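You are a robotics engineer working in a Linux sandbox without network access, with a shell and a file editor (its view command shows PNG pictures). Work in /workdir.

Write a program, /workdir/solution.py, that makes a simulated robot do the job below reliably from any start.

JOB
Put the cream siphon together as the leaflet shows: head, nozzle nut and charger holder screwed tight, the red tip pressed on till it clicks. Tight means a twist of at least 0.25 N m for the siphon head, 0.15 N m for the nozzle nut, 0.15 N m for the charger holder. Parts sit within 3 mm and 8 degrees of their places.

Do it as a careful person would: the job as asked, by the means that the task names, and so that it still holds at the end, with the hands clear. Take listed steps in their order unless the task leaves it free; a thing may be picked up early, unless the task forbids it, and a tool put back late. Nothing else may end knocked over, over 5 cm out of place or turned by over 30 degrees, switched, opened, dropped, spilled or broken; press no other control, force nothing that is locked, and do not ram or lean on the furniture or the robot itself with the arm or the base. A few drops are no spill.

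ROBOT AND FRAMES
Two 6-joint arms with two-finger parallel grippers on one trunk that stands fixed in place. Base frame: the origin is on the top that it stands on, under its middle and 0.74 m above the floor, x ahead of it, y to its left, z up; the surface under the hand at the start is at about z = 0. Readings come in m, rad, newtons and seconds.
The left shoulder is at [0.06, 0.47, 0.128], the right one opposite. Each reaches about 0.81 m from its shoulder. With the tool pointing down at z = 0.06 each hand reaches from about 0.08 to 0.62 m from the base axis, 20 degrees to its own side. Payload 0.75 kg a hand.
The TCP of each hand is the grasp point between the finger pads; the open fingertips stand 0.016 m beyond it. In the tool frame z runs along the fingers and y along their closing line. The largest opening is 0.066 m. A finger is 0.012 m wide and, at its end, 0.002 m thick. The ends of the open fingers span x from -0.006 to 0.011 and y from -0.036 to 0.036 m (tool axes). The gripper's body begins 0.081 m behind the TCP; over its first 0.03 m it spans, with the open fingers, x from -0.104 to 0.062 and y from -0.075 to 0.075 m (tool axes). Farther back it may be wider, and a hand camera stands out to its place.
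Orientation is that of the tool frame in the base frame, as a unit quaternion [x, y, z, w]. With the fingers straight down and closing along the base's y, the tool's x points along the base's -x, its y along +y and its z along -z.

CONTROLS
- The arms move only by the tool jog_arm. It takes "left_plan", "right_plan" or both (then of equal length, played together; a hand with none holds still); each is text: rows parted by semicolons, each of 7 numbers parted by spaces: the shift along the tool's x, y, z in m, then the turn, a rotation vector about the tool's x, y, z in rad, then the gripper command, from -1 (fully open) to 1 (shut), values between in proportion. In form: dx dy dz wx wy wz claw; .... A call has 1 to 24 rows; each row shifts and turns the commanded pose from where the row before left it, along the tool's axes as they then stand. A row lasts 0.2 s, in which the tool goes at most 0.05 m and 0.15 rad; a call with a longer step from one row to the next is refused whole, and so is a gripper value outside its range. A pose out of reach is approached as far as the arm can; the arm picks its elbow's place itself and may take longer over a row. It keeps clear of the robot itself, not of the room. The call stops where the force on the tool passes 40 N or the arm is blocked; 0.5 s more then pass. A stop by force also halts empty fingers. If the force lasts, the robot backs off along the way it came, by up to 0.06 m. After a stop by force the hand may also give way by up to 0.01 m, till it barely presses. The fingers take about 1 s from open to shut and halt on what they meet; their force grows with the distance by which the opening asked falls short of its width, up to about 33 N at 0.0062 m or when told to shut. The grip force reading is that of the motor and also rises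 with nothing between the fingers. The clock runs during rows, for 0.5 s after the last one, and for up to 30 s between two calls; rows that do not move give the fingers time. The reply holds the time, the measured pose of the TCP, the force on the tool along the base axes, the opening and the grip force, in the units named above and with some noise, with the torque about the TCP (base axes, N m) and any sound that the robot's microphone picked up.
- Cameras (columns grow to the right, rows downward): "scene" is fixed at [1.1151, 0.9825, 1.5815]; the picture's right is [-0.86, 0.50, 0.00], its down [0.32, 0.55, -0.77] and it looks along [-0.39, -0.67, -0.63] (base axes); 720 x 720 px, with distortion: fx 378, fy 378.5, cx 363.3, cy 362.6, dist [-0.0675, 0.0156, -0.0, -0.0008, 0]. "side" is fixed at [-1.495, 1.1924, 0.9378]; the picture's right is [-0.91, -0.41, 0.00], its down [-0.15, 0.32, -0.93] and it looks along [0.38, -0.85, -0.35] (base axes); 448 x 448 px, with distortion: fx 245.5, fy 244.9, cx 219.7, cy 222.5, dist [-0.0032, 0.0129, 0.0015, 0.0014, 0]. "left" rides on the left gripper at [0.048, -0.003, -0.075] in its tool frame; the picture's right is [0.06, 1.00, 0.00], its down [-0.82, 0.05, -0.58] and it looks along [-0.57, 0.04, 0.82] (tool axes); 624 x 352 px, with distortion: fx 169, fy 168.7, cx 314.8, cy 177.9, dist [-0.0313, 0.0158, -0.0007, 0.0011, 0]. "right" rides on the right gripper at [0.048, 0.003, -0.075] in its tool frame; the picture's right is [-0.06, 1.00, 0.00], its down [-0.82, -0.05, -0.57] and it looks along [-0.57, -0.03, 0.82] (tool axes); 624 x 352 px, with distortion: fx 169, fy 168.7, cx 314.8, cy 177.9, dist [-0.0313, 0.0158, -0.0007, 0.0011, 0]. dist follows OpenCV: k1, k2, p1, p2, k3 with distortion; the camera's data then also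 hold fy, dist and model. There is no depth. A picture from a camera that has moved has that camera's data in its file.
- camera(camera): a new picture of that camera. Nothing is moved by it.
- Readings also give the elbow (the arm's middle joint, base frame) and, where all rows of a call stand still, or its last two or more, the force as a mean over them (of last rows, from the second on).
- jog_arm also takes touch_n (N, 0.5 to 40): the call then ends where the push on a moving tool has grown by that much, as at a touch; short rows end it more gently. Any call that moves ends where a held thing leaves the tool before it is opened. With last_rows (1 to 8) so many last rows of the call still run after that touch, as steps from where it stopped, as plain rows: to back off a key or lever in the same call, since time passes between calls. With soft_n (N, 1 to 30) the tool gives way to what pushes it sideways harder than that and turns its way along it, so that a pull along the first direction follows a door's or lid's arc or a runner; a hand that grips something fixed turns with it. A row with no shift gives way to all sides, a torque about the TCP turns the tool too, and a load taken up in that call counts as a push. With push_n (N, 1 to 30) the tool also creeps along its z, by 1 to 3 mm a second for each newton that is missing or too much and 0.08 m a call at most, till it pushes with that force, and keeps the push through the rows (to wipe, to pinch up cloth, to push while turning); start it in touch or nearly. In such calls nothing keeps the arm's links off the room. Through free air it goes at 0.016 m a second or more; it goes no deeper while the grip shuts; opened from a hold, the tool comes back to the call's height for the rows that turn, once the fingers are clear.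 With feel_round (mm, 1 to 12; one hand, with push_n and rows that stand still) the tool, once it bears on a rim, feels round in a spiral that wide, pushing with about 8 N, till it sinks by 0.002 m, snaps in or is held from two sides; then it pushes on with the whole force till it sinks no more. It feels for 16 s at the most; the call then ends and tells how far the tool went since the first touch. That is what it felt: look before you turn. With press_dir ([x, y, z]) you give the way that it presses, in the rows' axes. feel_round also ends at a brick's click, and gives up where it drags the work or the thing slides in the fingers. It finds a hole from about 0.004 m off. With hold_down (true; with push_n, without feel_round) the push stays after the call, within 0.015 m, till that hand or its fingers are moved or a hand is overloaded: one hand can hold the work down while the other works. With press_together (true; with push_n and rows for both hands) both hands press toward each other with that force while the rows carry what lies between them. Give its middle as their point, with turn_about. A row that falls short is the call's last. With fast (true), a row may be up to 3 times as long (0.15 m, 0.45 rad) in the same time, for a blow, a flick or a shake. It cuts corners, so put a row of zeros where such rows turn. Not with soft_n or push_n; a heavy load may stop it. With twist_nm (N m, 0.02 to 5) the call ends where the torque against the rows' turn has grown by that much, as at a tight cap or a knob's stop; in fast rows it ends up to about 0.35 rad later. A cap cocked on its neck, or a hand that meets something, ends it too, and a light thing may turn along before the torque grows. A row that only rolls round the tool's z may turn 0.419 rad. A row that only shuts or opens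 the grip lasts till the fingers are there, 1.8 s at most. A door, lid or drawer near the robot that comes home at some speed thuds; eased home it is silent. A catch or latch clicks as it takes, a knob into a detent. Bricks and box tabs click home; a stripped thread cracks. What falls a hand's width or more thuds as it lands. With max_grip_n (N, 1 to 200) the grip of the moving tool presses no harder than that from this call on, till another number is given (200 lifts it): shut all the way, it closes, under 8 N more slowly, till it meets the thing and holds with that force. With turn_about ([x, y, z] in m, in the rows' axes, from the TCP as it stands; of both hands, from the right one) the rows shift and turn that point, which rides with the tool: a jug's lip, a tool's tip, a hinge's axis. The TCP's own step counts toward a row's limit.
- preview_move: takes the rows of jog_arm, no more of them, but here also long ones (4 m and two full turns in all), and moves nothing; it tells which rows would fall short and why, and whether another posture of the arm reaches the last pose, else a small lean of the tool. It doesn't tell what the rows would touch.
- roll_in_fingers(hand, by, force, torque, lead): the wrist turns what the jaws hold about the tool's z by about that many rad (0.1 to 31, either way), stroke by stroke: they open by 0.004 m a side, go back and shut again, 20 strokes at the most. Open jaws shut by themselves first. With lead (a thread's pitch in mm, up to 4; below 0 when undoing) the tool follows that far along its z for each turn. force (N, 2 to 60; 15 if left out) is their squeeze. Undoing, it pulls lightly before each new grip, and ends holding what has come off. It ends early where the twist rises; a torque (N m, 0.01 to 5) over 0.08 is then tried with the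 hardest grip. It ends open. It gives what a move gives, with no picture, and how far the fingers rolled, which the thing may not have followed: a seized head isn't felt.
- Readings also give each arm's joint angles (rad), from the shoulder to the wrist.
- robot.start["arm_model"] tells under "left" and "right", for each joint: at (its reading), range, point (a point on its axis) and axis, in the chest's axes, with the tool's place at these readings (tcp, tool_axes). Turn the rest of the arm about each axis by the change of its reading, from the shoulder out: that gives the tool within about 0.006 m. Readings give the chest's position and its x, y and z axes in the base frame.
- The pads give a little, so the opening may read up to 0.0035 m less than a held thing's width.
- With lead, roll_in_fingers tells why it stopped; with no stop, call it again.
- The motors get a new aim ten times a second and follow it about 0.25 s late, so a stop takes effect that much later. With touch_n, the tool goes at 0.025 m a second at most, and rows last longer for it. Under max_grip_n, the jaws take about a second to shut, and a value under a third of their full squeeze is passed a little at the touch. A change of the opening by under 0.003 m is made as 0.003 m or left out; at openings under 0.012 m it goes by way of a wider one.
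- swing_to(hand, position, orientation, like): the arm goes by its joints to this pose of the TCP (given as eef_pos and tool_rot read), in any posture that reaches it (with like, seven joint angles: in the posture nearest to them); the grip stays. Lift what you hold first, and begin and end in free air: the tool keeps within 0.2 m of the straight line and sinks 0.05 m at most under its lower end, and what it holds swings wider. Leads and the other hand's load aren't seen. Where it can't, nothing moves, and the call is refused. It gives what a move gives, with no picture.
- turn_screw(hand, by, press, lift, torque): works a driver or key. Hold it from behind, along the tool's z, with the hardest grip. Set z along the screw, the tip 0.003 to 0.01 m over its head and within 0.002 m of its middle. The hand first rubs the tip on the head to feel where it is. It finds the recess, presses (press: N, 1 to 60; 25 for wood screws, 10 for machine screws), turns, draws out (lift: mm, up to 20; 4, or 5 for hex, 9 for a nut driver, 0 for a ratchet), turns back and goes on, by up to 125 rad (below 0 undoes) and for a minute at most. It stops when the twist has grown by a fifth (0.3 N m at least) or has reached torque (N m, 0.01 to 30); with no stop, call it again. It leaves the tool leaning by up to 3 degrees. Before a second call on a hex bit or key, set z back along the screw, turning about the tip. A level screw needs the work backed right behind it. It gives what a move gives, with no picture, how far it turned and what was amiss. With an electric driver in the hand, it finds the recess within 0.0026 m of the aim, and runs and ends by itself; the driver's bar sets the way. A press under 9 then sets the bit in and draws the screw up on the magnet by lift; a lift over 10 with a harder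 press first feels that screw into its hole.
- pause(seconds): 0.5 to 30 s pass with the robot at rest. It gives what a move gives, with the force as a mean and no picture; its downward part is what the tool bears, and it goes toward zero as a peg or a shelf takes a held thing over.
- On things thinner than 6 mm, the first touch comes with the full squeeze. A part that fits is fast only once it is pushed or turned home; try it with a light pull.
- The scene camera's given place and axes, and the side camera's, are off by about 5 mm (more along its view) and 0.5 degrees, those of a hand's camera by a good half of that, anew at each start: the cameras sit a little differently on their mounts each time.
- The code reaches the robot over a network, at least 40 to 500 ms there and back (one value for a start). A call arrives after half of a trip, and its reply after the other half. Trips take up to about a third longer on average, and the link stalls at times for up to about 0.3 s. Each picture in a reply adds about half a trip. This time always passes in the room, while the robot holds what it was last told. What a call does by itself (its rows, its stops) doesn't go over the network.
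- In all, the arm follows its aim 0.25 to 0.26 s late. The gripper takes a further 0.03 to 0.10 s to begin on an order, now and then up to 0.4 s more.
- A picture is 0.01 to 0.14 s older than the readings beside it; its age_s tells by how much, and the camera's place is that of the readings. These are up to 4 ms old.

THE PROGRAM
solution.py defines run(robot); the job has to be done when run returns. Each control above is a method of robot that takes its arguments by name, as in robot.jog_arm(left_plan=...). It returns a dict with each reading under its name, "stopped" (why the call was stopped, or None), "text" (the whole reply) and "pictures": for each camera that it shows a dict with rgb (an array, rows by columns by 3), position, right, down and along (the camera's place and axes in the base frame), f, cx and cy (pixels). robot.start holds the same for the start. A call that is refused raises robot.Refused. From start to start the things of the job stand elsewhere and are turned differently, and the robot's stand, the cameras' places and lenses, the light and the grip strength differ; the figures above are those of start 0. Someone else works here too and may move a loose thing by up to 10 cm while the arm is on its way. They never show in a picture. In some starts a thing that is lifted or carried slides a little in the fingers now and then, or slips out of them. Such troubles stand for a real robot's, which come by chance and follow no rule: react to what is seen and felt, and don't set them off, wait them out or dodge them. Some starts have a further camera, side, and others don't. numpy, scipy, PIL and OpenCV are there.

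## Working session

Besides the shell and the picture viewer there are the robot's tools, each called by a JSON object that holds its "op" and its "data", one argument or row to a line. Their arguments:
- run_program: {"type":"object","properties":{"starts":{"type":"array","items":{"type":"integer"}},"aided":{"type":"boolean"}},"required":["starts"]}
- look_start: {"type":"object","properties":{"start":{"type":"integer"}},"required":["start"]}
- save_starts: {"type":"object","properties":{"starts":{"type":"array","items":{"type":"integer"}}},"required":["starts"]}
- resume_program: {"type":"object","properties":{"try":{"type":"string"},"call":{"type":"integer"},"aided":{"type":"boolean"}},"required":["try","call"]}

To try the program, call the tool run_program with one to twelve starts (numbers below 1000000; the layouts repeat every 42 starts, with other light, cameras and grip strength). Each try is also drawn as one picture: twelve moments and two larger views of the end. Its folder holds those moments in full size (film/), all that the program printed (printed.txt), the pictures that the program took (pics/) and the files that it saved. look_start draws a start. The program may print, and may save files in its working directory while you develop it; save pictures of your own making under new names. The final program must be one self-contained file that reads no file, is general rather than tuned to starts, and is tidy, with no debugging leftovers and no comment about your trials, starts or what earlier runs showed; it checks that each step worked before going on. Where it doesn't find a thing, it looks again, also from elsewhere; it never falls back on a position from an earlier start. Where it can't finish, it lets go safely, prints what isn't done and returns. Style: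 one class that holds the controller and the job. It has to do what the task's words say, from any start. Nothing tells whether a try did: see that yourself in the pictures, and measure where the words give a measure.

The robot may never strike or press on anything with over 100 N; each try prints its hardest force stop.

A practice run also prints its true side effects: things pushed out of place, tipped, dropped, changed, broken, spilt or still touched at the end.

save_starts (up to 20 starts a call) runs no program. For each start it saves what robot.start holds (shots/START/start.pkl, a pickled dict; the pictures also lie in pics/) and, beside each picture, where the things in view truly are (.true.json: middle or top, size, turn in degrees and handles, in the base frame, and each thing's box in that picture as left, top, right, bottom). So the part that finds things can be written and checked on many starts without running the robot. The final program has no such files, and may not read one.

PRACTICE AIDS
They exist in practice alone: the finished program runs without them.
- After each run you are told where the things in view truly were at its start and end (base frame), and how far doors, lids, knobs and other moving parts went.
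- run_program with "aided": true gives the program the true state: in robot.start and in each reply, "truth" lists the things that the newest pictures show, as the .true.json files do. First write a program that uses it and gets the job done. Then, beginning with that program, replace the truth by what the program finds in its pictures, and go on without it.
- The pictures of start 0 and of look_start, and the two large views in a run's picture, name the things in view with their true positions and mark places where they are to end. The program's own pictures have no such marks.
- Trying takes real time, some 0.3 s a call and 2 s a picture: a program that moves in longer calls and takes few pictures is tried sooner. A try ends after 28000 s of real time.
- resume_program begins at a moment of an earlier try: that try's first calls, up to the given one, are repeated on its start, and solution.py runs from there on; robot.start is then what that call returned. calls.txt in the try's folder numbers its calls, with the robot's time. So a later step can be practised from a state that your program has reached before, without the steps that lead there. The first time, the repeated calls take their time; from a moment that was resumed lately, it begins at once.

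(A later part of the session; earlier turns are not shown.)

```bash
cd /workdir; cat src/d_motion.py
```

```text
# ---------------------------------------------------------------- the job

CELL = 0.01  # the map of what stands round the parts
MAP_CORNER = np.array([-0.3, -0.8, 0.0])
MAP_X, MAP_Y = np.meshgrid(MAP_CORNER[0] + CELL * np.arange(120), MAP_CORNER[1] + CELL * np.arange(161), indexing="ij")
BOARD, BOARD_SIZE = 0.01, np.array([0.5, 0.28])  # the parts lie on the table or on a board this thick and large
NEST = np.array([0.1245, 0.067, 0.0])  # the board has a round nest about here and one opposite
LEAFLET = (0.42, 0.27)  # its width and height
FOUND, SURE = 0.38, 0.52  # the shares of an outline that must lie on edges
MARGIN = 0.02  # kept from everything on the way
GAP = 0.008  # between an open finger and the part
APPROACH, LIFT, HOVER = 0.04, 0.035, 0.03  # the straight stretches to a grasp, up from it, and down to a mouth
STROKE = 2.6  # the wrist rolls that far each way
SURPLUS = 0.15  # threads are twisted that much harder than asked (N m)
ATTEMPTS = 7
# Poses of the right hand for the first pictures (x, y, z, heading, tilt, lean); the left hand mirrors them.
SURVEY = [(0.33, -0.40, 0.29, 0.8, 0.6, -0.2), (0.22, -0.45, 0.22, 1.4, 0.6, 0.1), (0.14, -0.36, 0.30, 2.5, 0.0, -0.3),
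          (0.12, -0.30, 0.24, 1.4, 0.7, -0.1), (0.14, -0.20, 0.26, 0.4, 0.7, 0.3), (0.22, -0.28, 0.23, 1.5, -0.4, -0.6),
          (0.31, -0.24, 0.28, 2.8, -0.3, 0.3), (0.25, 0.00, 0.22, 2.6, -0.3, -0.2), (0.13, -0.07, 0.23, -0.2, -0.2, -0.3),
          (0.24, -0.13, 0.28, -0.6, -0.2, 0.2), (0.29, -0.14, 0.22, 0.1, 0.3, 0.0)]
REST = (0.24, -0.42, 0.28, 0.3, 0.0, 0.0)


class SiphonJob:
    """The controller of both arms and the steps of the leaflet."""

    class Trouble(Exception):
        """A step did not go as it should."""

    def __init__(self, robot):
        self.robot = robot
        self.random = np.random.default_rng(0)
        self.arms = {}
        for hand, side in SIDE.items():
            model, picture = robot.start["arm_model"][hand], robot.start["pictures"][hand]
            q = np.delete(model["at"], 2)
            self.arms[hand] = Record(side=side, q=q, aim=chain(side, q)[0], play=np.zeros(6), grip=-1.0, opening=WIDEST, load=None,
                                     strained=False,
                                     errors=np.zeros(len(ERROR_SPREAD)), lens=lens_of(picture),
                                     mount=invert(chain(side, q)[0]) @ picture_pose(picture))
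        self.places = {}  # where the parts that are in no hand stand or lie
        self.built = {"bottle": 0.0}  # what is put together so far, with the height of each part on its base
        self.driven = set()  # the parts that have been screwed or pressed, and so may not be lifted off again
        self.turner = None  # the hand that works from above while the other holds the bottle
        self.sounds = []
        self.board = np.eye(4)
        self.set_relief(np.where(MAP_X > 0.47, 0.27, 0.15))

    # ------------------------------------------------------------ moving

    def call(self, name, **arguments):
        reply = getattr(self.robot, name)(**arguments)
        self.sounds += [str(reply["heard"])] if reply.get("heard") else []
        for hand, arm in self.arms.items():
            if hand + "_eef_pos" in reply:
                q = np.delete(reply[hand + "_joint angles"], 2)
                J = jacobian(arm.side, q)[:3]
                rest = reply[hand + "_eef_pos"] - chain(arm.side, q)[0][:3, 3]
                arm.q = q + np.linalg.solve(J.T @ J + 0.03 * np.eye(6), J.T @ rest)
                arm.opening = reply[hand + "_grip_width"]
        return reply

    def tool(self, hand):
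        arm = self.arms[hand]
        return true_tool(arm.side, arm.errors, arm.q)

    def angles(self, hand, tools):
        """The joint readings, in both wrist postures, at which the tool truly has these poses."""
        arm = self.arms[hand]
        q = postures(arm.side, invert(foot_pose(arm.side, arm.errors)) @ tools) - arm.errors[:6]
        return q - arm.errors[6:12] * weight_torque(arm.side, q)

    def aimed(self, hand):
        arm = self.arms[hand]
        q = nearest(postures(arm.side, arm.aim), arm.q)
        return arm.q if np.isnan(q).any() or np.abs(q - arm.q).max() > 0.5 else q

    def send(self, hand, aims, grip=None, **options):
        """Plays commanded poses as rows, and keeps track of the commanded pose."""
        arm = self.arms[hand]
        arm.grip = arm.grip if grip is None else grip
        steps = []
        for before, after in zip([arm.aim, *aims], aims):
            step = invert(before) @ after
            only_rolls = length(step[:3, 3]) + length(step[2, :2]) < 1e-7
            count = int(max(length(step[:3, 3]) / 0.048, length(rotvec(step[:3, :3])) / (0.415 if only_rolls else 0.145))) + 1
            steps += list(between(before, after, np.arange(1, count + 1) / count))
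        for batch in np.array_split(steps, (len(steps) + 23) // 24):
            moves = invert(np.array([arm.aim, *batch[:-1]])) @ batch
            rows = np.column_stack([moves[:, :3, 3], rotvec(moves[:, :3, :3]), np.full(len(batch), arm.grip)])
            reply = self.call("jog_arm", **{hand + "_plan": "; ".join(" ".join(f"{v:.6f}" for v in row) for row in rows)}, **options)
            arm.aim = batch[-1]
            if reply["stopped"]:
                arm.aim, arm.play, arm.strained = chain(arm.side, arm.q)[0], np.zeros(6), True
                break
        return reply

    def follow(self, hand, path, hop=0.0):
        """Moves the joints along a path of readings, leading each joint by its dead band.

        The arm ignores the least changes of its aim, unless they come with a hop."""
        arm = self.arms[hand]
        start, aimed = arm.q, self.aimed(hand)
        play, aims = arm.play, []
        for before, q in zip([start, *path], path):
            play = np.clip(play + 8 * (q - before), -PLAY, PLAY)
            aims.append(q + aimed - start + play - arm.play)
        aims, arm.play = list(chain(arm.side, aims)[0]), play
        reply = self.send(hand, [shifted(aims[0], hop * UP)] * bool(hop) + aims)
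        if arm.load and arm.opening < 0.4 * GRIPS[arm.load.name].width:
            name, arm.load = arm.load.name, None
            raise self.Trouble(f"the {name} slipped out of the {hand} hand")
        if reply["stopped"]:
            raise self.Trouble(f"the {hand} arm was stopped on its way")
        return reply

    def line(self, hand, goal, step=0.015, start=None):
        """Joint readings along the straight way of the tool to the goal, or None."""
        arm = self.arms[hand]
        path = [arm.q if start is None else start]
        here = true_tool(arm.side, arm.errors, path[0])
        move = invert(here) @ goal
        count = int(max(length(move[:3, 3]), 0.15 * length(rotvec(move[:3, :3]))) / step) + 1
        for options in self.angles(hand, between(here, goal, np.arange(1, count + 1) / count)):
            path.append(nearest(options, path[-1]))
        path = np.array(path[1:])
        return path if ((path > LOWEST) & (path < HIGHEST)).all() else None

    def glide(self, hand, goal, step=0.015):
        path = self.line(hand, goal, step)
        if path is None:
            raise self.Trouble(f"the {hand} hand cannot reach on")
        return self.follow(hand, path)

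    def settle(self, hand, goal, within=0.0005, point=PAD, rise=0.001, tries=8):
        """Brings a point of the tool to its goal in small corrections, judged by the readings."""
        arm = self.arms[hand]
        for _ in range(tries):
            tool = self.tool(hand)
            miss, askew = apply(goal, point) - apply(tool, point), rotvec(goal[:3, :3] @ tool[:3, :3].T)
            self.note("   settle", (miss * 1000).round(1), (askew * 1000).round())
            if length(miss[:2]) < within and abs(miss[2]) < rise and length(askew) < 0.035:
                return True
            miss[2] -= np.clip(miss[2], -rise / 2, rise / 2)
            weights = 1 / np.array([0.0001, 0.0001, 0.0002, 0.01, 0.01, 0.01])
            J = jacobian(arm.side, arm.q + arm.errors[:6], point) * weights[:, None]
            change = np.linalg.solve(J.T @ J + np.diag([1e4, 1e5, 1e4, 3e3, 3e3, 1e3]), J.T @ (np.r_[miss, askew] * weights))
            self.follow(hand, [arm.q + 0.8 * change], hop=0.002)
        return False

    def set_grip(self, hand, opening=None, **options):
        """Opens the fingers that far, or shuts them."""
        arm = self.arms[hand]
        grip = 1.0 if opening is None else float(np.clip(1 - 2 * opening / WIDEST, -1, 1))
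        return self.send(hand, [arm.aim], grip, **options)

    # ------------------------------------------------------------ keeping clear

    def set_relief(self, heights):
        """Makes the distance map from the heights of what stands on the table, and from the robot's trunk."""
        z = CELL * np.arange(50)
        trunk = np.hypot(MAP_X[..., None] + 0.25 * (z - 0.1).clip(0), MAP_Y[..., None]) < np.where(z < 0.1, 0.05, 0.03)
        feet = np.hypot(MAP_X - SHOULDER[0], np.abs(MAP_Y) - SHOULDER[1])[..., None] < np.where(z < 0.03, 0.11, 0.075) * (z < 0.15)
        self.field = np.float32(CELL * (ndimage.distance_transform_edt(~(trunk | feet | (z < heights[..., None]))) - 0.5))

    def balls(self, hand, q, opening=None, loaded=True):
        """Centres and radii of the balls that cover the hand, what it holds, and the arm."""
        arm = self.arms[hand]
        own = hand_balls(arm.opening if opening is None else opening)
        if loaded and arm.load:
            held = part_balls(arm.load.name)
            own = np.vstack([own, np.column_stack([apply(arm.load.place, held[:, :3]), held[:, 3]])])
        tool, _, pivots = chain(arm.side, np.atleast_2d(q) + arm.errors[:6])
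        shares = np.linspace(0, 1, 7)[:-1, None]
        links = [pivots[:, [a]] * (1 - s) + pivots[:, [b]] * s for a, b, s in ((2, 3, shares), (2, 0, shares[:3]))]
        centres = apply(foot_pose(arm.side, arm.errors), np.concatenate([apply(tool, own[:, :3]), *links], 1))
        return centres, np.r_[own[:, 3], np.full(9, 0.045)]

    def without(self, *names):
        return {name: place for name, place in self.places.items() if name not in names}

    def past_board(self, points):
        """How far the points lie outside the board's edge; negative over the board."""
        sides = np.abs(apply(invert(self.board), points)[..., :2]) - BOARD_SIZE / 2
        return length(sides.clip(0)) + sides.max(-1).clip(max=0)

    def clearance(self, hand, q, opening=None, loaded=True, things=None, sink=0.0, alone=False):
        """For each set of readings the least distance of the arm from things, the table and the other arm.

        For the fingers and their load, the table and the board count as lower by the sink."""
        centres, radii = self.balls(hand, q, opening, loaded)
        cells = np.moveaxis((centres - MAP_CORNER) / CELL, -1, 0)
        z = centres[..., 2].copy()
        z[:, :2 * len(FINGER_BALLS)] += sink
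        z[:, len(hand_balls(0)):-9] += sink
        room = np.minimum(z, np.hypot(self.past_board(centres).clip(0), (z - BOARD).clip(0)))
        room = np.minimum(room, ndimage.map_coordinates(self.field, cells, order=1, mode="nearest"))
        for name, place in (self.places if things is None else things).items():
            room = np.minimum(room, distance_to(name, place, centres))
        if not alone:
            (others,), sizes = self.balls(OTHER[hand], self.arms[OTHER[hand]].q)
            squares = (centres ** 2).sum(-1)[..., None] + (others ** 2).sum(-1) - 2 * centres @ others.T
            room = np.minimum(room, (np.sqrt(squares.clip(0)) - sizes).min(-1))
        return (room - radii).min(1)

    def reachable(self, hand, ways, spare=0.1):
        """Readings for each way (tool poses in a row) in its easier wrist posture, and its cost; infinite where there is none."""
        arm = self.arms[hand]
        q = np.swapaxes(self.angles(hand, ways), 1, 2)
        fine = ((q > LOWEST + spare) & (q < HIGHEST - spare)).all(-1) & (q[..., 2] > 0.55) & (np.abs(q[..., 4]) > 0.25)
        fine &= (np.abs(q[..., 3]) < 2.0) & (np.abs(q[..., 0] - 1) < 1.7) & (np.abs(q - q[:, :, :1]).max(-1) < 1.2)
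        strain = 3 * (1.0 - q[..., 2]).clip(0) + 0.3 * q[..., 3] ** 2 + 2 * (0.6 - np.abs(q[..., 4])).clip(0)
        cost = np.where(fine, 0.1 * length((q - arm.q) * TRAVEL) + strain, np.inf).max(-1)
        return q[np.arange(len(q)), cost.argmin(-1)], cost.min(-1)

    def rank(self, hand, ways, opening, things, alone=True):
        """Readings and costs of the ways, with narrow places counted in."""
        q, cost = self.reachable(hand, ways)
        fine = np.isfinite(cost)
        if fine.any():
            room = self.clearance(hand, q[fine].reshape(-1, 6), opening, False, things, 0.005, alone).reshape(fine.sum(), -1)
            cost[fine] += np.where(room.min(1) > 0, (0.012 / (room.clip(0) + 0.002)).mean(1), np.inf)
        return q, cost

    def plan(self, hand, goal):
        """Corners of a free way through joint space to the goal, or None."""
        arm = self.arms[hand]
        ends = np.array([arm.q, goal])
        room = self.clearance(hand, ends)

        def free(a, b):
            q = np.linspace(a, b, int(length((b - a) * TRAVEL) / 0.05) + 3)
            needed = (room - 0.002 + 0.04 * length((q[:, None] - ends) * TRAVEL)).min(1).clip(max=MARGIN)
            return (self.clearance(hand, q) > needed).all()

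        if free(*ends):
            return [goal]
        tools = true_tool(arm.side, arm.errors, ends)
        nodes = [*ends, self.rest_angles(hand)]
        for end, tool in zip(ends, tools):
            lifts = [z * UP - back * tool[:3, 2] for z in (0, 0.04, 0.09, 0.16) for back in (0, 0.05, 0.11) if z + back]
            nodes += [nearest(options, end) for options in self.angles(hand, shifted(tool, np.array(lifts)))]
            nodes += list(end - np.outer((0.12, 0.25, 0.45), (0, 1, 0, 0, 0, 0)))
        shares = self.random.random((70, 1))
        nodes += list(ends[0] * shares + ends[1] * (1 - shares) + self.random.normal((0, -0.3, 0, 0, 0, 0), (0.3, 0.25, 0.3, 0.3, 0.4, 0.5), (70, 6)))
        extra = np.array(nodes[2:])
        extra = extra[((extra > LOWEST + 0.08) & (extra < HIGHEST - 0.08)).all(1) & (extra[:, 2] > 0.55)]
        nodes = np.vstack([ends, extra[self.clearance(hand, extra) > min(MARGIN, room.min() + 0.004)]])
        costs, checked = length((nodes[:, None] - nodes) * TRAVEL) + 0.15, set()
        costs[0, 1] = costs[1, 0] = np.inf
        for _ in range(300):
            before = csgraph.dijkstra(costs, indices=1, return_predecessors=True)[1]
            if before[0] < 0:
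                return None
            way = [0]
            while way[-1] != 1:
                way.append(before[way[-1]])
            for a, b in zip(way, way[1:]):
                if (a, b) not in checked and not free(nodes[a], nodes[b]):
                    costs[a, b] = costs[b, a] = np.inf
                    break
                checked.add((a, b))
            else:
                return list(nodes[way[1:]])
        return None

    def travel(self, hand, goal, corners=None):
        """Goes to the readings by a free way."""
        arm = self.arms[hand]
        corners = corners or self.plan(hand, goal)
        if corners is None:
            raise self.Trouble(f"no free way for the {hand} arm")
        if arm.strained:
            self.swing(hand, arm.q)
        path = []
        for a, b in zip([arm.q, *corners], corners):
            tools = chain(arm.side, np.linspace(a, b, 12))[0]
            steps = invert(tools[:-1]) @ tools[1:]
            count = int(11 * max(length(steps[:, :3, 3]).max() / 0.042, length(rotvec(steps[:, :3, :3])).max() / 0.135) * (1.3 if arm.load else 1)) + 1
            path += list(a + np.outer(np.r_[0.35, np.arange(1, count), count - 0.35, count] / count, b - a))
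        self.follow(hand, path)
        if np.abs(arm.q - goal).max() > 0.15:
            self.swing(hand, goal)

    def swing(self, hand, q):
        """Sets the commanded pose anew, to that of these joint angles."""
        arm = self.arms[hand]
        aim = chain(arm.side, q)[0]
        try:
            self.call("swing_to", hand=hand, position=aim[:3, 3].tolist(), orientation=Rotation.from_matrix(aim[:3, :3]).as_quat().tolist(),
                      like=np.insert(q, 2, 0.0).tolist())
            arm.aim, arm.play, arm.strained = aim, np.zeros(6), False
        except self.robot.Refused:
            if np.abs(arm.q - q).max() > 0.15:
                raise self.Trouble(f"the {hand} arm is not in the posture that was planned")

    def posed(self, hand, x, y, z, heading, tilt, lean):
        """The readings for a pose given for the right hand; mirrored for the left."""
        mirror = -SIDE[hand]
        return self.angles(hand, pose(pointing(mirror * heading, tilt, mirror * lean), (x, mirror * y, z)))[0]

    def rest_angles(self, hand):
        return self.posed(hand, *REST)

    def rest(self, hand):
        if np.abs(self.arms[hand].q - self.rest_angles(hand)).max() > 0.1:
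            self.travel(hand, self.rest_angles(hand))

    # ------------------------------------------------------------ seeing

    def view_from(self, hand, picture=None, q=None):
        """What goes with a picture of this hand: the true place of its camera, and the hands in its way."""
        arm = self.arms[hand]
        view = Record(hand=hand, lens=arm.lens, maps={}, readings={h: a.q for h, a in self.arms.items()},
                      hulls={h: hand_hulls(a.opening + 0.002 * bool(a.load), h != hand) for h, a in self.arms.items()})
        if picture:
            arm.q = nearest(postures(arm.side, picture_pose(picture) @ invert(arm.mount)), arm.q)
            view.rgb = np.ascontiguousarray(picture["rgb"], np.uint8)
            view.smooth = cv2.GaussianBlur(255 * (np.float32(view.rgb) / 255) ** 0.75, (0, 0), 0.6)
        view.readings[hand] = arm.q if q is None else q
        return self.place_view(view)

    def place_view(self, view):
        tools = {h: true_tool(a.side, a.errors, view.readings[h]) for h, a in self.arms.items()}
        arm = self.arms[view.hand]
        view.camera = tools[view.hand] @ true_mount(arm.errors, arm.mount)
        view.hands = [(invert(tools[h]), view.hulls[h]) for h in (view.hand, OTHER[view.hand])]
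        return view

    def look(self, hand):
        return self.view_from(hand, self.call("camera", camera=hand)["pictures"][hand])

    def survey(self):
        """Pictures of the whole table from both hands."""
        views = []
        for hand in self.arms:
            self.rest(OTHER[hand])
            for spot in SURVEY:
                goal = self.posed(hand, *spot)
                corners = (not self.places or self.clearance(hand, goal)[0] > MARGIN) and self.plan(hand, goal)
                if corners:
                    self.travel(hand, goal, corners)
                    views.append(self.look(hand))
        self.rest(hand)
        return views

    def calibrate(self, views):
        """Finds the errors of both arms from the pictures, and returns the points of the room that are well fixed."""
        readings = np.array([view.readings[view.hand] for view in views])
        hands = np.array([view.hand for view in views])

        def cameras_of(errors):
            cameras = np.zeros((len(views), 4, 4))
            for (hand, arm), own in zip(self.arms.items(), errors.reshape(2, -1)):
                cameras[hands == hand] = true_tool(arm.side, own, readings[hands == hand]) @ true_mount(own, arm.mount)
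            return cameras

        found, spread = [features(view) for view in views], np.tile(ERROR_SPREAD, 2)
        errors = np.zeros(len(spread))
        for gate, widest, steps in ((0.16, 10, 14), (0.016, 2, 8), (0.011, 1, 6)):
            picture, track, rays = tracks(found, cameras_of(errors), gate)
            errors, points, scatter, miss = adjust_bundle(cameras_of, errors, spread, picture, track, rays, views[0].lens.focal[0],
                                                          np.geomspace(widest, 0.3, steps).clip(0.5))
            self.note("calibrated", len(points), np.median(miss), np.bincount(picture, miss < 1))
        for arm, own in zip(self.arms.values(), errors.reshape(2, -1)):
            arm.errors = own
        for view in views:
            self.place_view(view)
        return points[(scatter < 0.01) & (np.bincount(track, miss < 1.0) >= 3)]
```

```bash
cd /workdir; cat src/e_see.py
```

```text
    def take_stock(self):
        """Calibrates the arms, and finds the board, the parts and what stands round them."""
        views = self.survey()
        self.read_room(views, self.calibrate(views))

    def read_room(self, views, points):
        self.woods = {hand: np.median(np.vstack([table_colours(view) for view in views if view.hand == hand]), 0) for hand in self.arms}
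        tints = votes(views, self.woods, SPOTS + BOARD * UP)
        self.board = board_pose(tints["board"])
        self.set_relief(np.zeros(MAP_X.shape))
        self.seek(LOOKS, views)
        for name, side in (("nest", 1), ("other nest", -1)):
            found = self.match(name, apply(self.board, side * NEST), views)
            self.places.update(found.parts if found else {})
        gap = np.median([lowest(name, place) - BOARD * (self.past_board(middle_of(name, place)) < 0) for name, place in self.places.items()] + [0])
        self.note("gap", gap)
        self.places = moved(self.places, pose(p=-gap * UP))
        for arm in self.arms.values():
            arm.errors[12:15] -= gap * UP
        self.map_room(points - gap * UP, tints["green"] > 0.3)

    def best_views(self, views, point, count, things):
        """The nearest pictures in which nothing hides the point."""
        def cost(view):
            line = point + np.outer(np.linspace(0, 1, 60), view.camera[:3, 3] - point)
            return length(line[-1] - point) + sum(distance_to(name, place, line).min() < 0.005 for name, place in things.items())
        return sorted((view for view in views if in_sight(view, point[None], margin=8)[0]), key=cost)[:count]

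    def match(self, name, spot, views):
        """The best fit of the part, in any way that it can rest, near a spot of the table."""
        things = {other: place for other, place in self.without(name).items() if distance_to(other, place, spot) < HEIGHT[other] + 0.03}
        views = self.best_views(views, spot + (BOARD + min(HEIGHT[name] / 2, 2 * RADIUS[name])) * UP, 7, things)
        edge = self.past_board(spot)
        outward = unit([self.past_board(spot + MM * e) - edge for e in np.eye(3)])
        guesses = []
        for R, height in attitudes(name) if views else ():
            reach = RADIUS[name] * abs(R[2, 2]) + HEIGHT[name] / 2 * abs(R[:, 2] @ outward)
            by_edge = abs(edge) < reach + 0.008
            for slope in (0, min(0.45, 0.8 * BOARD / reach)) if by_edge and reach > 0.012 else (0,):
                axes = rotation(slope * np.cross(UP, outward)) @ R
                guess = pose(axes, spot + (height + BOARD * (0.5 if by_edge else edge < 0)) * UP - axes[:, 2] * HEIGHT[name] / 2)
                shift, score = search({name: guess}, views[:4], {}, 0.008 + 0.5 * RADIUS[name], 0.004 + 0.004 * by_edge)
                guesses.append((score, shifted(guess, shift)))
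        guesses.sort(key=lambda guess: -guess[0])
        places = [place for _, place in guesses[:3]]
        places += [end_over_end(name, place) for place in places[:1] if abs(place[2, 2]) < 0.6]
        if name == "holder":
            places = [max(place, end_over_end(name, place), key=lambda way: bore_shows(way, views)) for place in places]
        fits = [fit([group({name: place}, 0.004, 0.06, 0.15)], views, things, 0.0004 if len(views) > 3 else 0.0012, (5, 3, 2))[0] for place in places]
        self.note("   match", name, spot, [(round(float(g.score), 2), round(float(g.parts[name][2, 2]), 1)) for g in fits])
        fits = [found for found in fits if not any(within(other, place, found.pivot, 0.002) for other, place in things.items())]
        return max(fits, key=lambda found: found.score, default=None)

    def seek(self, names, views, near=None):
        """Finds loose parts in the pictures, if asked only near a point; returns those that were not found."""
        layers = cache(lambda z: votes(views, self.woods, SPOTS + z * MM * UP))
        missing = []
        for name in names:
            allowed = ndimage.map_coordinates(self.field, np.moveaxis((SPOTS + 0.025 * UP - MAP_CORNER) / CELL, -1, 0), order=1) > 0
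            allowed &= near is None or length((SPOTS - near)[..., :2]) < 0.16
            for other, place in self.without(name).items():
                allowed &= ~within(other, place, SPOTS + middle_of(other, place)[2] * UP, 0.003) | (place[2, 3] > 0.1)
            best = (-np.inf, None)
            for spot, strength in peaks(name, layers, allowed):
                found = self.match(name, spot, views)
                if found and found.score > FOUND and found.score + strength / 3 > best[0]:
                    best = (found.score + strength / 3, found)
                    if found.score > SURE:
                        break
            if best[1]:
                self.places[name] = best[1].parts[name]
                self.note("found", name, best[1].score, middle_of(name, self.places[name]), self.places[name][:3, 2])
            else:
                missing.append(name)
        return missing

    def map_room(self, points, cloth):
        """Takes what stands higher than the board, and is no part, for an obstacle."""
        points = points[(points[:, 2] > 0.04) & (points[:, 2] < 0.3)]
        for name, place in self.places.items():
            points = points[distance_to(name, place, points) > 0.025]
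        for hand in self.arms:
            (centres,), radii = self.balls(hand, self.rest_angles(hand))
            points = points[(length(points[:, None] - centres) - radii).min(1) > 0.03]
        points = points[(length(points[:, :2]) > 0.1) & (length(np.abs(points[:, :2]) - SHOULDER[:2]) > 0.15)]
        points = points[cKDTree(points).query_ball_point(points, 0.04, return_length=True) >= 3]
        heights = np.zeros(MAP_X.shape)
        heights[tuple(np.round((SPOTS[cloth] - MAP_CORNER) / CELL).astype(int).T[:2])] = 0.08
        for x, y, z in np.vstack([points, self.leaflet(points)]):
            near = np.hypot(MAP_X - x, MAP_Y - y) < 0.02
            heights[near] = np.maximum(heights[near], z + 0.01)
        self.heights = ndimage.grey_closing(heights, 9)
        self.set_relief(self.heights)
        self.note("relief", len(points))

    def leaflet(self, points):
        """Points all over the leaflet, which is the steep sheet that most of the given points lie on."""
        points = points[points[:, 0] > 0.25]
        if len(points) < 10:
            return points
        a, b, c = points[self.random.integers(len(points), size=(3, 500))]
        normals = unit(np.cross(b - a, c - a))
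        on = (np.abs(((points - a[:, None]) * normals[:, None]).sum(-1)) < 0.008) & (length(normals[:, :2]) > 0.7)[:, None]
        points = points[on[on.sum(1).argmax()]]
        middle = np.median(points, 0)
        points = points[length(points - middle) < 0.35]
        along = unit(np.cross(np.linalg.svd(points - points.mean(0), full_matrices=False)[2][2], UP))
        slope = np.polyfit(points[:, 2], points - np.outer(points @ along, along), 1)
        ends = np.percentile(points @ along, (1, 99))
        spare = np.clip(LEAFLET[0] - np.ptp(ends), 0.02, 0.08)
        return np.array([slope[1] + z * slope[0] + s * along for z in np.linspace(0.01, LEAFLET[1], 12) for s in np.arange(ends[0] - spare, ends[1] + spare, CELL)])

    def vantage(self, hand, marks, near, heights, unlike=(), facing=(0, 0, 0), room=0.025):
        """Readings from which the hand's camera sees the marks, from about that near and from another side than before."""
        arm, n = self.arms[hand], 4000
        middle = marks.mean(0)
        rise, bearing = self.random.uniform(*heights, n), self.random.uniform(-np.pi, np.pi, n)
        away = np.column_stack([np.cos(rise) * np.cos(bearing), np.cos(rise) * np.sin(bearing), np.sin(rise)])
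        far = near * self.random.uniform(1, 2.2, n)
        aside = self.random.uniform((-0.5, -0.55), (0.5, 0.45), (n, 2))
        cameras = frame(-away, np.cross(-away, UP)) @ turn(2, self.random.uniform(-np.pi, np.pi, n))
        cameras = cameras @ np.swapaxes(frame(np.column_stack([aside, np.ones(n)])), 1, 2)
        tools = pose(cameras, middle + away * far[:, None]) @ invert(true_mount(arm.errors, arm.mount))
        q, cost = self.reachable(hand, tools[:, None])
        q = q[:, 0]
        cost += 2.5 * np.log(far / near) + 0.3 * length(aside) - 3 * (away @ facing).clip(max=0.7)
        for eye in unlike:
            cost += 2.0 * np.abs(away @ unit(eye - middle)) ** 4
        order = np.argsort(cost)[:np.isfinite(cost).sum()]
        for batch in np.array_split(order, len(order) // 40 + 1):
            for i in batch[self.clearance(hand, q[batch], sink=-0.02) > room] if len(batch) else ():
                view = self.view_from(hand, q=q[i])
                hidden = ~in_sight(view, marks, margin=6)
                for name, place in self.places.items():
                    if length(apply(invert(place), middle)[:2]) > RADIUS[name]:
                        line = middle + np.outer(np.linspace(0, 1, 40), view.camera[:3, 3] - middle)
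                        hidden |= distance_to(name, place, line).min() < 0.008
                corners = not hidden.any() and self.plan(hand, q[i])
                if corners:
                    return corners
        return None

    def look_at(self, hand, marks, near, heights, unlike=(), facing=(0, 0, 0)):
        corners = self.vantage(hand, marks, near, heights, unlike, facing)
        if corners is None:
            return None
        self.travel(hand, corners[-1], corners)
        return self.look(hand)

    def look_round(self, name, place, count, near, heights=(0.55, 1.2), views=()):
        """More pictures of a place where a part should be, each from another side."""
        views = list(views)
        marks = apply(place, [(0, 0, 0), (0, 0, HEIGHT[name])] + [(RADIUS[name] * np.cos(a), RADIUS[name] * np.sin(a), HEIGHT[name] / 2) for a in range(6)])
        hands = sorted(self.arms, key=lambda hand: -SIDE[hand] * place[1, 3])
        for _ in range(count):
            facing = -place[:3, 2] * (name == "holder" and not views and abs(place[2, 2]) < 0.6)
            for hand in hands:
                view = self.look_at(hand, marks, near, heights, [view.camera[:3, 3] for view in views], facing)
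                if view:
                    views.append(view)
                    break
        return views

    def locate(self, name):
        """Finds the exact place of a part on the table; seeks it round about, then on the whole table, if it is no longer there."""
        for needed in (SURE - 0.05, FOUND + 0.03, FOUND):
            if name in self.places:
                place = self.places[name]
                spot = middle_of(name, place) * (1, 1, 0)
                views = self.look_round(name, place, 2, 0.1 + HEIGHT[name] / 2)
                found = self.match(name, spot, views)
                if found and found.score > needed:
                    self.places.update(found.parts)
                    return
                if not self.seek([name], self.look_round(name, place, 3, 0.22, views=views[1:]), spot):
                    continue
                del self.places[name]
            self.seek([name], self.survey())
        raise self.Trouble(f"the {name} is nowhere to be seen")

    # ------------------------------------------------------------ the siphon so far

    def stand(self, place):
        """Takes the bottle to stand upright at this place, with its parts on it. Its x axis counts as that of the head."""
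        heading = np.arctan2(place[1, 0], place[0, 0])
        self.places["bottle"] = pose(turn(2, heading), middle_of("bottle", place) - HEIGHT["bottle"] / 2 * UP)
        for name, height in list(self.built.items())[1:]:
            self.places[name] = self.seat(name, height)

    def seat(self, name, height=None):
        """The frame on the part's axis at this height on its base, or at the mouth that it goes into or over."""
        seat = SEATS[name]
        return self.places[seat.base] @ pose(p=seat.axis + (height or seat.mouth) * UP)

    def refit_built(self, views, spins=(0.0,), **lead):
        """Fits all that is put together as one thing, also when turned by these angles."""
        parts, foot = {name: self.places[name] for name in self.built}, self.places["bottle"][:3, 3]
        shift = search(parts, views, {}, 0.01)[0]
        starts = [parts] + [moved(parts, shifted(about(foot, spin * UP), shift)) for spin in spins]
        found, = best_of([fit([group(start, (0.003, 0.003, 0.001), 0.0, 0.08 * ("head" in parts))], views, slack=0.001 * (len(views) > 1))
                          for start in starts], **lead)
        self.note("refit built", found.score, (found.parts["bottle"] - self.places["bottle"])[:3, 3] * 1000, rotvec((found.parts["bottle"] @ invert(self.places["bottle"]))[:3, :3])[2])
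        if found.score < FOUND:
            raise self.Trouble("the bottle is not where it stood")
        self.stand(found.parts["bottle"])

    def find_siphon(self):
        """Finds where the bottle stands, and how its head is turned."""
        spins = np.arange(20 if "head" in self.built else 1) * np.pi / 10
        for lost in ("bottle" not in self.places, True):
            if lost:
                self.locate("bottle")
            self.stand(self.places["bottle"])
            with suppress(self.Trouble):
                self.refit_built(self.look_round("bottle", self.places["bottle"], 2, 0.19, (0.5, 0.9)), spins)
                if "head" in self.built:
                    self.refit_built(self.look_round("head", self.places["head"], 2, 0.12, (0.5, 1.0)), spins, lead=0.0)
                return
        raise self.Trouble("the bottle is not seen standing")

    def fit_with_top(self, name, places, views, *spread, **pivot):
        """Fits a part, from each of these places, together with the top of the siphon. The first picture's hand sets the frame."""
        below = {other: self.places[other] for other in self.built if other != name}
        top = {other: place for other, place in below.items() if other not in ("bottle", "gasket") or "head" not in below}
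        base = next(iter(top))

        def fitted(place, top, views):
            groups = [group({name: place}, *spread, **pivot), group(top, 0.002, 0.0, 0.02 * ("head" in top))]
            return fit(groups, views, below, 0.003 * (np.arange(len(views)) > 0))

        shown = sought(top, views[:1], {name: places[0]}, 0.008)
        agreed = views[:1] + [nudged(view, -search(shown, [view], {name: places[0]}, 0.012, 0.008)[0]) for view in views[1:]]
        first = best_of([fitted(places[0], top, views), fitted(places[0], shown, agreed)])
        shown, agreed = first[1].parts, first[1].views
        starts = [sought({name: place}, agreed, {**below, **shown}, 0.008, 0.008)[name] for place in places]
        part, fixed = best_of([first] + [fitted(start, shown, agreed) for start in starts])
        self.note("fit", name, part.score, (middle_of(name, part.parts[name]) - middle_of(name, places[0])) * 1000, "top", fixed.score,
                  (fixed.parts[base] - top[base])[:3, 3] * 1000, "eye", (fixed.views[-1].camera - views[-1].camera)[:3, 3] * 1000, "first" * (part is first[0]))
        if fixed.score < FOUND - 0.05:
            raise self.Trouble("the bottle is not where it stood")
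        self.stand(fixed.parts[base] @ invert(top[base]) @ self.places["bottle"])
        return part.parts[name], part.score

    def inspect(self, name, views=None):
        """Looks whether the part is on its seat, and books it as built or not. Tells how far it is from home."""
        seat = SEATS[name]
        height = self.built.get(name, seat.loose)
        views = views or self.look_round(name, self.seat(name, height), 2, 0.09 + HEIGHT[name] / 2, (0.2, 0.7))
        guess = self.seat(name, height)
        spins = [0.0]
        if name == "head":
            guess[:3, :3] = frame(UP, self.places.get(name, guess)[:3, 0])
            spins = np.arange(20) * np.pi / 10
        place, score = self.fit_with_top(name, guess @ pose(turn(2, spins)), views, (0.0015, 0.0015, 0.003), 0.06, 0.08 * (name == "head"))
        off = apply(invert(self.seat(name, seat.home)), middle_of(name, place)) - HEIGHT[name] / 2 * UP
        askew = np.arccos(min(place[2, 2], 1.0))
        self.note("inspect", name, score, off * 1000, askew)
        sits = length(off[:2]) < 0.0028 and askew < min(0.16, 0.0024 / RADIUS[name])
        sits &= -0.003 < off[2] < seat.loose - seat.home + (0.0075 if name in DRIVES else 0.0028)
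        if score > SURE - 0.04 and (sits or name in self.driven):
            self.built[name] = float(np.clip(seat.home + off[2], seat.home, seat.loose + 0.003 * (name == "tip")))
            self.stand(pose(frame(UP, (place if name == "head" else self.places["bottle"])[:3, 0]), self.places["bottle"][:3, 3]))
            return off[2] if sits else np.inf
        self.built.pop(name, None)
        if score > SURE and off[2] > -0.003:
            self.places[name] = place
        elif self.on_siphon(name):
            del self.places[name]
        return np.inf

    def on_siphon(self, name):
        return name in self.places and self.places[name][2, 3] > 0.11
```

```bash
cd /workdir; cat src/f_hands.py
```

```text
    # ------------------------------------------------------------ taking and giving

    def grasps(self, name, headings, tilts, height=None, depth=None, across=PAD[0]):
        """Tool poses in the part's frame, with the fingers to both sides of its axis."""
        grip = GRIPS[name]
        R = pointing(headings, tilts)
        return pose(R, UP * (height or grip.height) - R @ np.array([across, grip.aside, FINGERTIP - (depth or grip.depth)]))

    def set_down_ways(self, hand, name, grasp, mouth, depth):
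        """The readings and costs with which the held part can go down at the mouth, for all headings."""
        spins = pose(turn(2, np.linspace(-np.pi, np.pi, 72, endpoint=False)))
        levels = pose(p=np.outer([HOVER, 0, -depth], UP))
        ways = mouth @ levels @ spins[:, None] @ grasp
        ways = np.concatenate([ways, ways[:, -1:] @ pose(p=(0, 0, -0.03))], 1)
        return self.rank(hand, ways, GRIPS[name].width + 0.008, self.without(name))

    def choose_grasp(self, name, mouth, depth):
        """The hand, and the grasp in the part's frame, with which the part is best taken and brought to the mouth."""
        place, grip = self.places[name], GRIPS[name]
        up = place[2, :3]
        if up[2] > 0.6:
            headings, tilts = np.linspace(-np.pi, np.pi, 48, endpoint=False), np.linspace(-0.2, grip.tilt, 6)
        else:
            headings, tilts = np.arctan2(-up[1], -up[0]) + np.add.outer([0, np.pi], [-0.15, 0, 0.15]).ravel(), np.linspace(0.95, 1.95, 6)
            tilts = np.r_[tilts, -tilts]
        if name == "head":
            headings = headings[np.abs(np.cos(headings)) > 0.75]
        best = (np.inf,)
        for hand in self.arms:
            for tilt in tilts:
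                grasps = self.grasps(name, headings, tilt)
                ways = place @ grasps[:, None] @ pose(p=np.outer([-APPROACH, -APPROACH / 2, 0], UP))
                ways = np.concatenate([ways, shifted(ways[:, -1:], LIFT * UP)], 1)
                q, cost = self.rank(hand, ways, min(WIDEST, grip.width + 2 * GAP), self.without(name))
                cost += 4 * np.abs(ways[:, 0, 2, 1]) + 0.5 * (1 + ways[:, 0, 2, 2]) + 1.5 * (tilt < -0.5) + grip.level * abs(tilt)
                i = cost.argmin()
                if cost[i] < best[0]:
                    total = cost[i] + self.set_down_ways(hand, name, grasps[i], mouth, depth)[1].min()
                    if total < best[0]:
                        best = (total, hand, grasps[i], q[i, 0], tilt)
        if len(best) == 1:
            raise self.Trouble(f"no hand can take the {name} and bring it to its place")
        self.note("grasp", name, best[1], "cost", best[0], "tilt", best[4], best[3].round(2))
        return best[1:4]

    def regrasp(self, name, grasp, tool):
        """The pose of the tool for this grasp, with the round part's frame turned to suit the tool's heading."""
        place = self.places[name]
        side = place[:3, :3].T @ tool[:3, 1]
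        return place @ pose(turn(2, np.arctan2(side[1], side[0]) - np.arctan2(grasp[1, 1], grasp[0, 1]))) @ grasp

    def refit(self, name, view):
        """Fits a loose part anew, to one picture from near by."""
        place = self.places[name]
        screens = {other: at for other, at in self.without(name).items() if distance_to(other, at, middle_of(name, place)) < 0.12}
        spin = 0.1 if abs(place[2, 2]) < 0.6 or name == "head" else 0.0
        found, = best_of([fit([group(start, (0.002, 0.002, 0.001), 0.01, spin)], [view], screens, slack=0)
                          for start in ({name: place}, sought({name: place}, [view], screens, 0.008, 0.002))])
        self.note("refit", name, found.score, (middle_of(name, found.parts[name]) - middle_of(name, place)) * 1000)
        if found.score < FOUND:
            raise self.Trouble(f"the {name} is not where it lay")
        self.places.update(found.parts)

    def close_on(self, hand, name, force):
        self.set_grip(hand, max_grip_n=force)
        self.note("width", name, self.arms[hand].opening)
        if not 0.6 < self.arms[hand].opening / GRIPS[name].width < 1.35:
            raise self.Trouble(f"the {hand} hand missed the {name}")

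    def take(self, name, mouth, depth):
        """Takes a loose part up, and returns the hand that holds it."""
        grip = GRIPS[name]
        hand, grasp, q = self.choose_grasp(name, mouth, depth)
        self.rest(OTHER[hand])
        self.set_grip(hand, grip.width + 2 * GAP, max_grip_n=200)
        self.travel(hand, q)
        for back in (0.6 * APPROACH, 0):
            self.refit(name, self.look(hand))
            goal = self.regrasp(name, grasp, self.tool(hand)) @ pose(p=(0, 0, -back))
            self.glide(hand, goal, 0.006)
            self.settle(hand, goal, 0.0015 if back else 0.0008, rise=0.003 if back else 0.001)
        tool, lift = self.tool(hand), LIFT + depth * self.on_siphon(name)
        self.close_on(hand, name, grip.force)
        self.arms[hand].load = Record(name=name, place=centred(invert(tool) @ self.places.pop(name), grip), taken_at=tool, lift=lift)
        self.glide(hand, shifted(tool, lift * UP), 0.006)
        return hand

    def put_back(self, hand):
        """Puts what the hand holds down where it was taken from."""
        arm = self.arms[hand]
        above = shifted(arm.load.taken_at, arm.load.lift * UP)
        if arm.load.name in SEATS:
            *aside, height = self.offset(hand, self.seat(arm.load.name))
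            if length(aside) < 0.02 and height < HOVER:
                self.glide(hand, shifted(self.tool(hand), (HOVER - height) * UP), 0.005)
        self.travel(hand, self.reachable(hand, np.array([[above, arm.load.taken_at]]))[0][0, 0])
        self.glide(hand, shifted(arm.load.taken_at, 0.004 * UP), 0.005)
        self.settle(hand, shifted(arm.load.taken_at, 0.001 * UP), 0.001, tries=3)
        self.let_go(hand)

    def sight(self, hand):
        """Fits the held part, which may have slid or turned between the pads, and the siphon to pictures of both hands."""
        views = [self.look(hand), self.look(OTHER[hand])]
        load, tool = self.arms[hand].load, self.tool(hand)
        starts = [tool @ about(PAD, (0, angle, 0)) @ load.place for angle in (0, -0.15, 0.15, -0.35, 0.35)]
        place, score = self.fit_with_top(load.name, starts, views, 0.0015, 0.05, 0.05 * (load.name == "head"), pivot=apply(tool, PAD))
        if score < FOUND - 0.05:
            raise self.Trouble(f"the {load.name} is not in the hand as it should be")
        load.place = invert(tool) @ place

    def over(self, hand, mouth, height):
        """The tool's pose that puts the held part in line with the mouth, its end that high over it."""
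        load = self.arms[hand].load
        part = self.tool(hand) @ load.place
        return pose(frame(mouth[:3, 2], part[:3, 0]), apply(mouth, height * UP)) @ invert(load.place)

    def offset(self, hand, mouth):
        """Where the held part's end is in the frame of the mouth."""
        return (invert(mouth) @ self.tool(hand) @ self.arms[hand].load.place)[:3, 3]

    def bring(self, hand, mouth, depth):
        load = self.arms[hand].load
        q, cost = self.set_down_ways(hand, load.name, invert(load.place), mouth, depth)
        if np.isinf(cost.min()):
            raise self.Trouble(f"the {load.name} cannot be brought to its place")
        self.note("bring", cost.min(), q[cost.argmin(), 0].round(2))
        self.travel(hand, q[cost.argmin(), 0])

    def lower(self, hand, mouth, height, within=0.0004):
        """Brings the held part in line with the mouth, that high over it, coming from above."""
        if self.offset(hand, mouth)[2] > height + 0.004:
            self.glide(hand, self.over(hand, mouth, height + 0.002), 0.004)
        done = self.settle(hand, self.over(hand, mouth, height), within, self.arms[hand].load.place[:3, 3], 0.0015)
        self.note("lowered", height * 1000, done, self.offset(hand, mouth) * 1000)

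    def sink(self, hand, mouth, depth, push):
        """Lowers the held part step by step till it is that deep in the mouth or meets that push, and tells how deep it got."""
        arm = self.arms[hand]
        give = np.clip(push * (jacobian(arm.side, arm.q)[2] ** 2 / STIFFNESS).sum(), 0.0045, 0.016)
        height, behind, easy = self.offset(hand, mouth)[2], 0.0, (arm.aim, arm.play)
        for _ in range(40):
            if height < 0.0005 - depth or behind > give:
                break
            asked = min(0.005 if height < -0.02 and not behind else 0.003, height + depth + 0.001)
            reply = self.glide(hand, self.over(hand, mouth, height - asked), 0.004)
            gained = height - self.offset(hand, mouth)[2]
            height, behind = height - gained, max(0.0, behind + asked - 1.5 * gained)
            if behind < 0.003:
                easy = (arm.aim, arm.play)
            self.note("   sink", self.offset(hand, mouth) * 1000, behind * 1000, give * 1000, reply[hand + "_ft_force"])
        if behind >= 0.003:
            self.send(hand, [easy[0]])
            arm.play = easy[1]
        return -height

    def work_spot(self):
        """A free place for the bottle, where one hand can screw from above while the other holds the bottle; and the former hand."""
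        here = self.places["bottle"][:3, 3]
        spots = np.array([here * (1, 1, 0)] + [(x, y, 0) for x in np.arange(0.13, 0.42, 0.015) for y in np.arange(-0.3, 0.301, 0.015)])
        edge = self.past_board(spots)
        spots[:, 2] = BOARD * (edge < 0)
        free = np.min([distance_to(name, place, spots) for name, place in self.without(*self.built).items()], 0)
        for height, wider in ((0.06, 0.0), (0.26, 0.075)):
            free = np.minimum(free, ndimage.map_coordinates(self.field, ((spots + height * UP - MAP_CORNER) / CELL).T, order=1) - wider)
        reaches = length(spots[:, None, :2] - SHOULDER[:2] * [(1, 1), (1, -1)])
        near, far = reaches.min(1), reaches.max(1)
        cost = 20 * (near - 0.42).clip(0) + 12 * (far - 0.58).clip(0) + 15 * (0.12 - free).clip(0) + 10 * (0.2 - spots[:, 0]).clip(0)
        cost += 1.0 * length(spots - here) + 0.4 * (np.arange(len(spots)) > 0)
        cost[(np.abs(edge) < 0.038) | (free < 0.06) | (near > 0.455)] = np.inf
        best = (np.inf,)
        for i in np.argsort(cost)[:60]:
            hand = list(self.arms)[reaches[i].argmin()]
            total = cost[i] + self.holds(OTHER[hand], pose(p=spots[i]))[2].min() if cost[i] < best[0] - 0.8 else np.inf
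            if total < best[0]:
                best = (total, spots[i], hand, cost[i], free[i])
        self.note("spot", best)
        if len(best) == 1:
            raise self.Trouble("there is no free place to work at")
        return best[1:3]

    def holds(self, hand, place):
        """Grasps round the bottle's body that leave the other hand room above, with their readings and costs."""
        headings = np.linspace(-np.pi, np.pi, 48, endpoint=False)
        grasps = np.vstack([self.grasps("bottle", headings, tilt, 0.095, 0.013) for tilt in (1.25, 1.4, 1.55, -1.1, -1.3, -1.5)])
        ways = place @ grasps[:, None] @ pose(p=np.outer([-0.06, -0.03, 0], UP))
        return (grasps, *self.rank(hand, ways, WIDEST, {**self.without(*self.built), "sweep": place}))

    def withdraw(self, hand, back=APPROACH):
        """Opens the fingers, if they are shut, and draws them back."""
        arm = self.arms[hand]
        if arm.grip == 1:
            self.set_grip(hand, arm.opening + 0.012, max_grip_n=200)
        goal = self.tool(hand) @ pose(p=(0, 0, -back))
        self.glide(hand, goal, 0.006)
        self.settle(hand, goal, 0.005, rise=0.006)
        arm.strained = True

    def let_go(self, hand):
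        arm = self.arms[hand]
        self.places[arm.load.name] = self.tool(hand) @ arm.load.place
        arm.load = None
        self.withdraw(hand)
```

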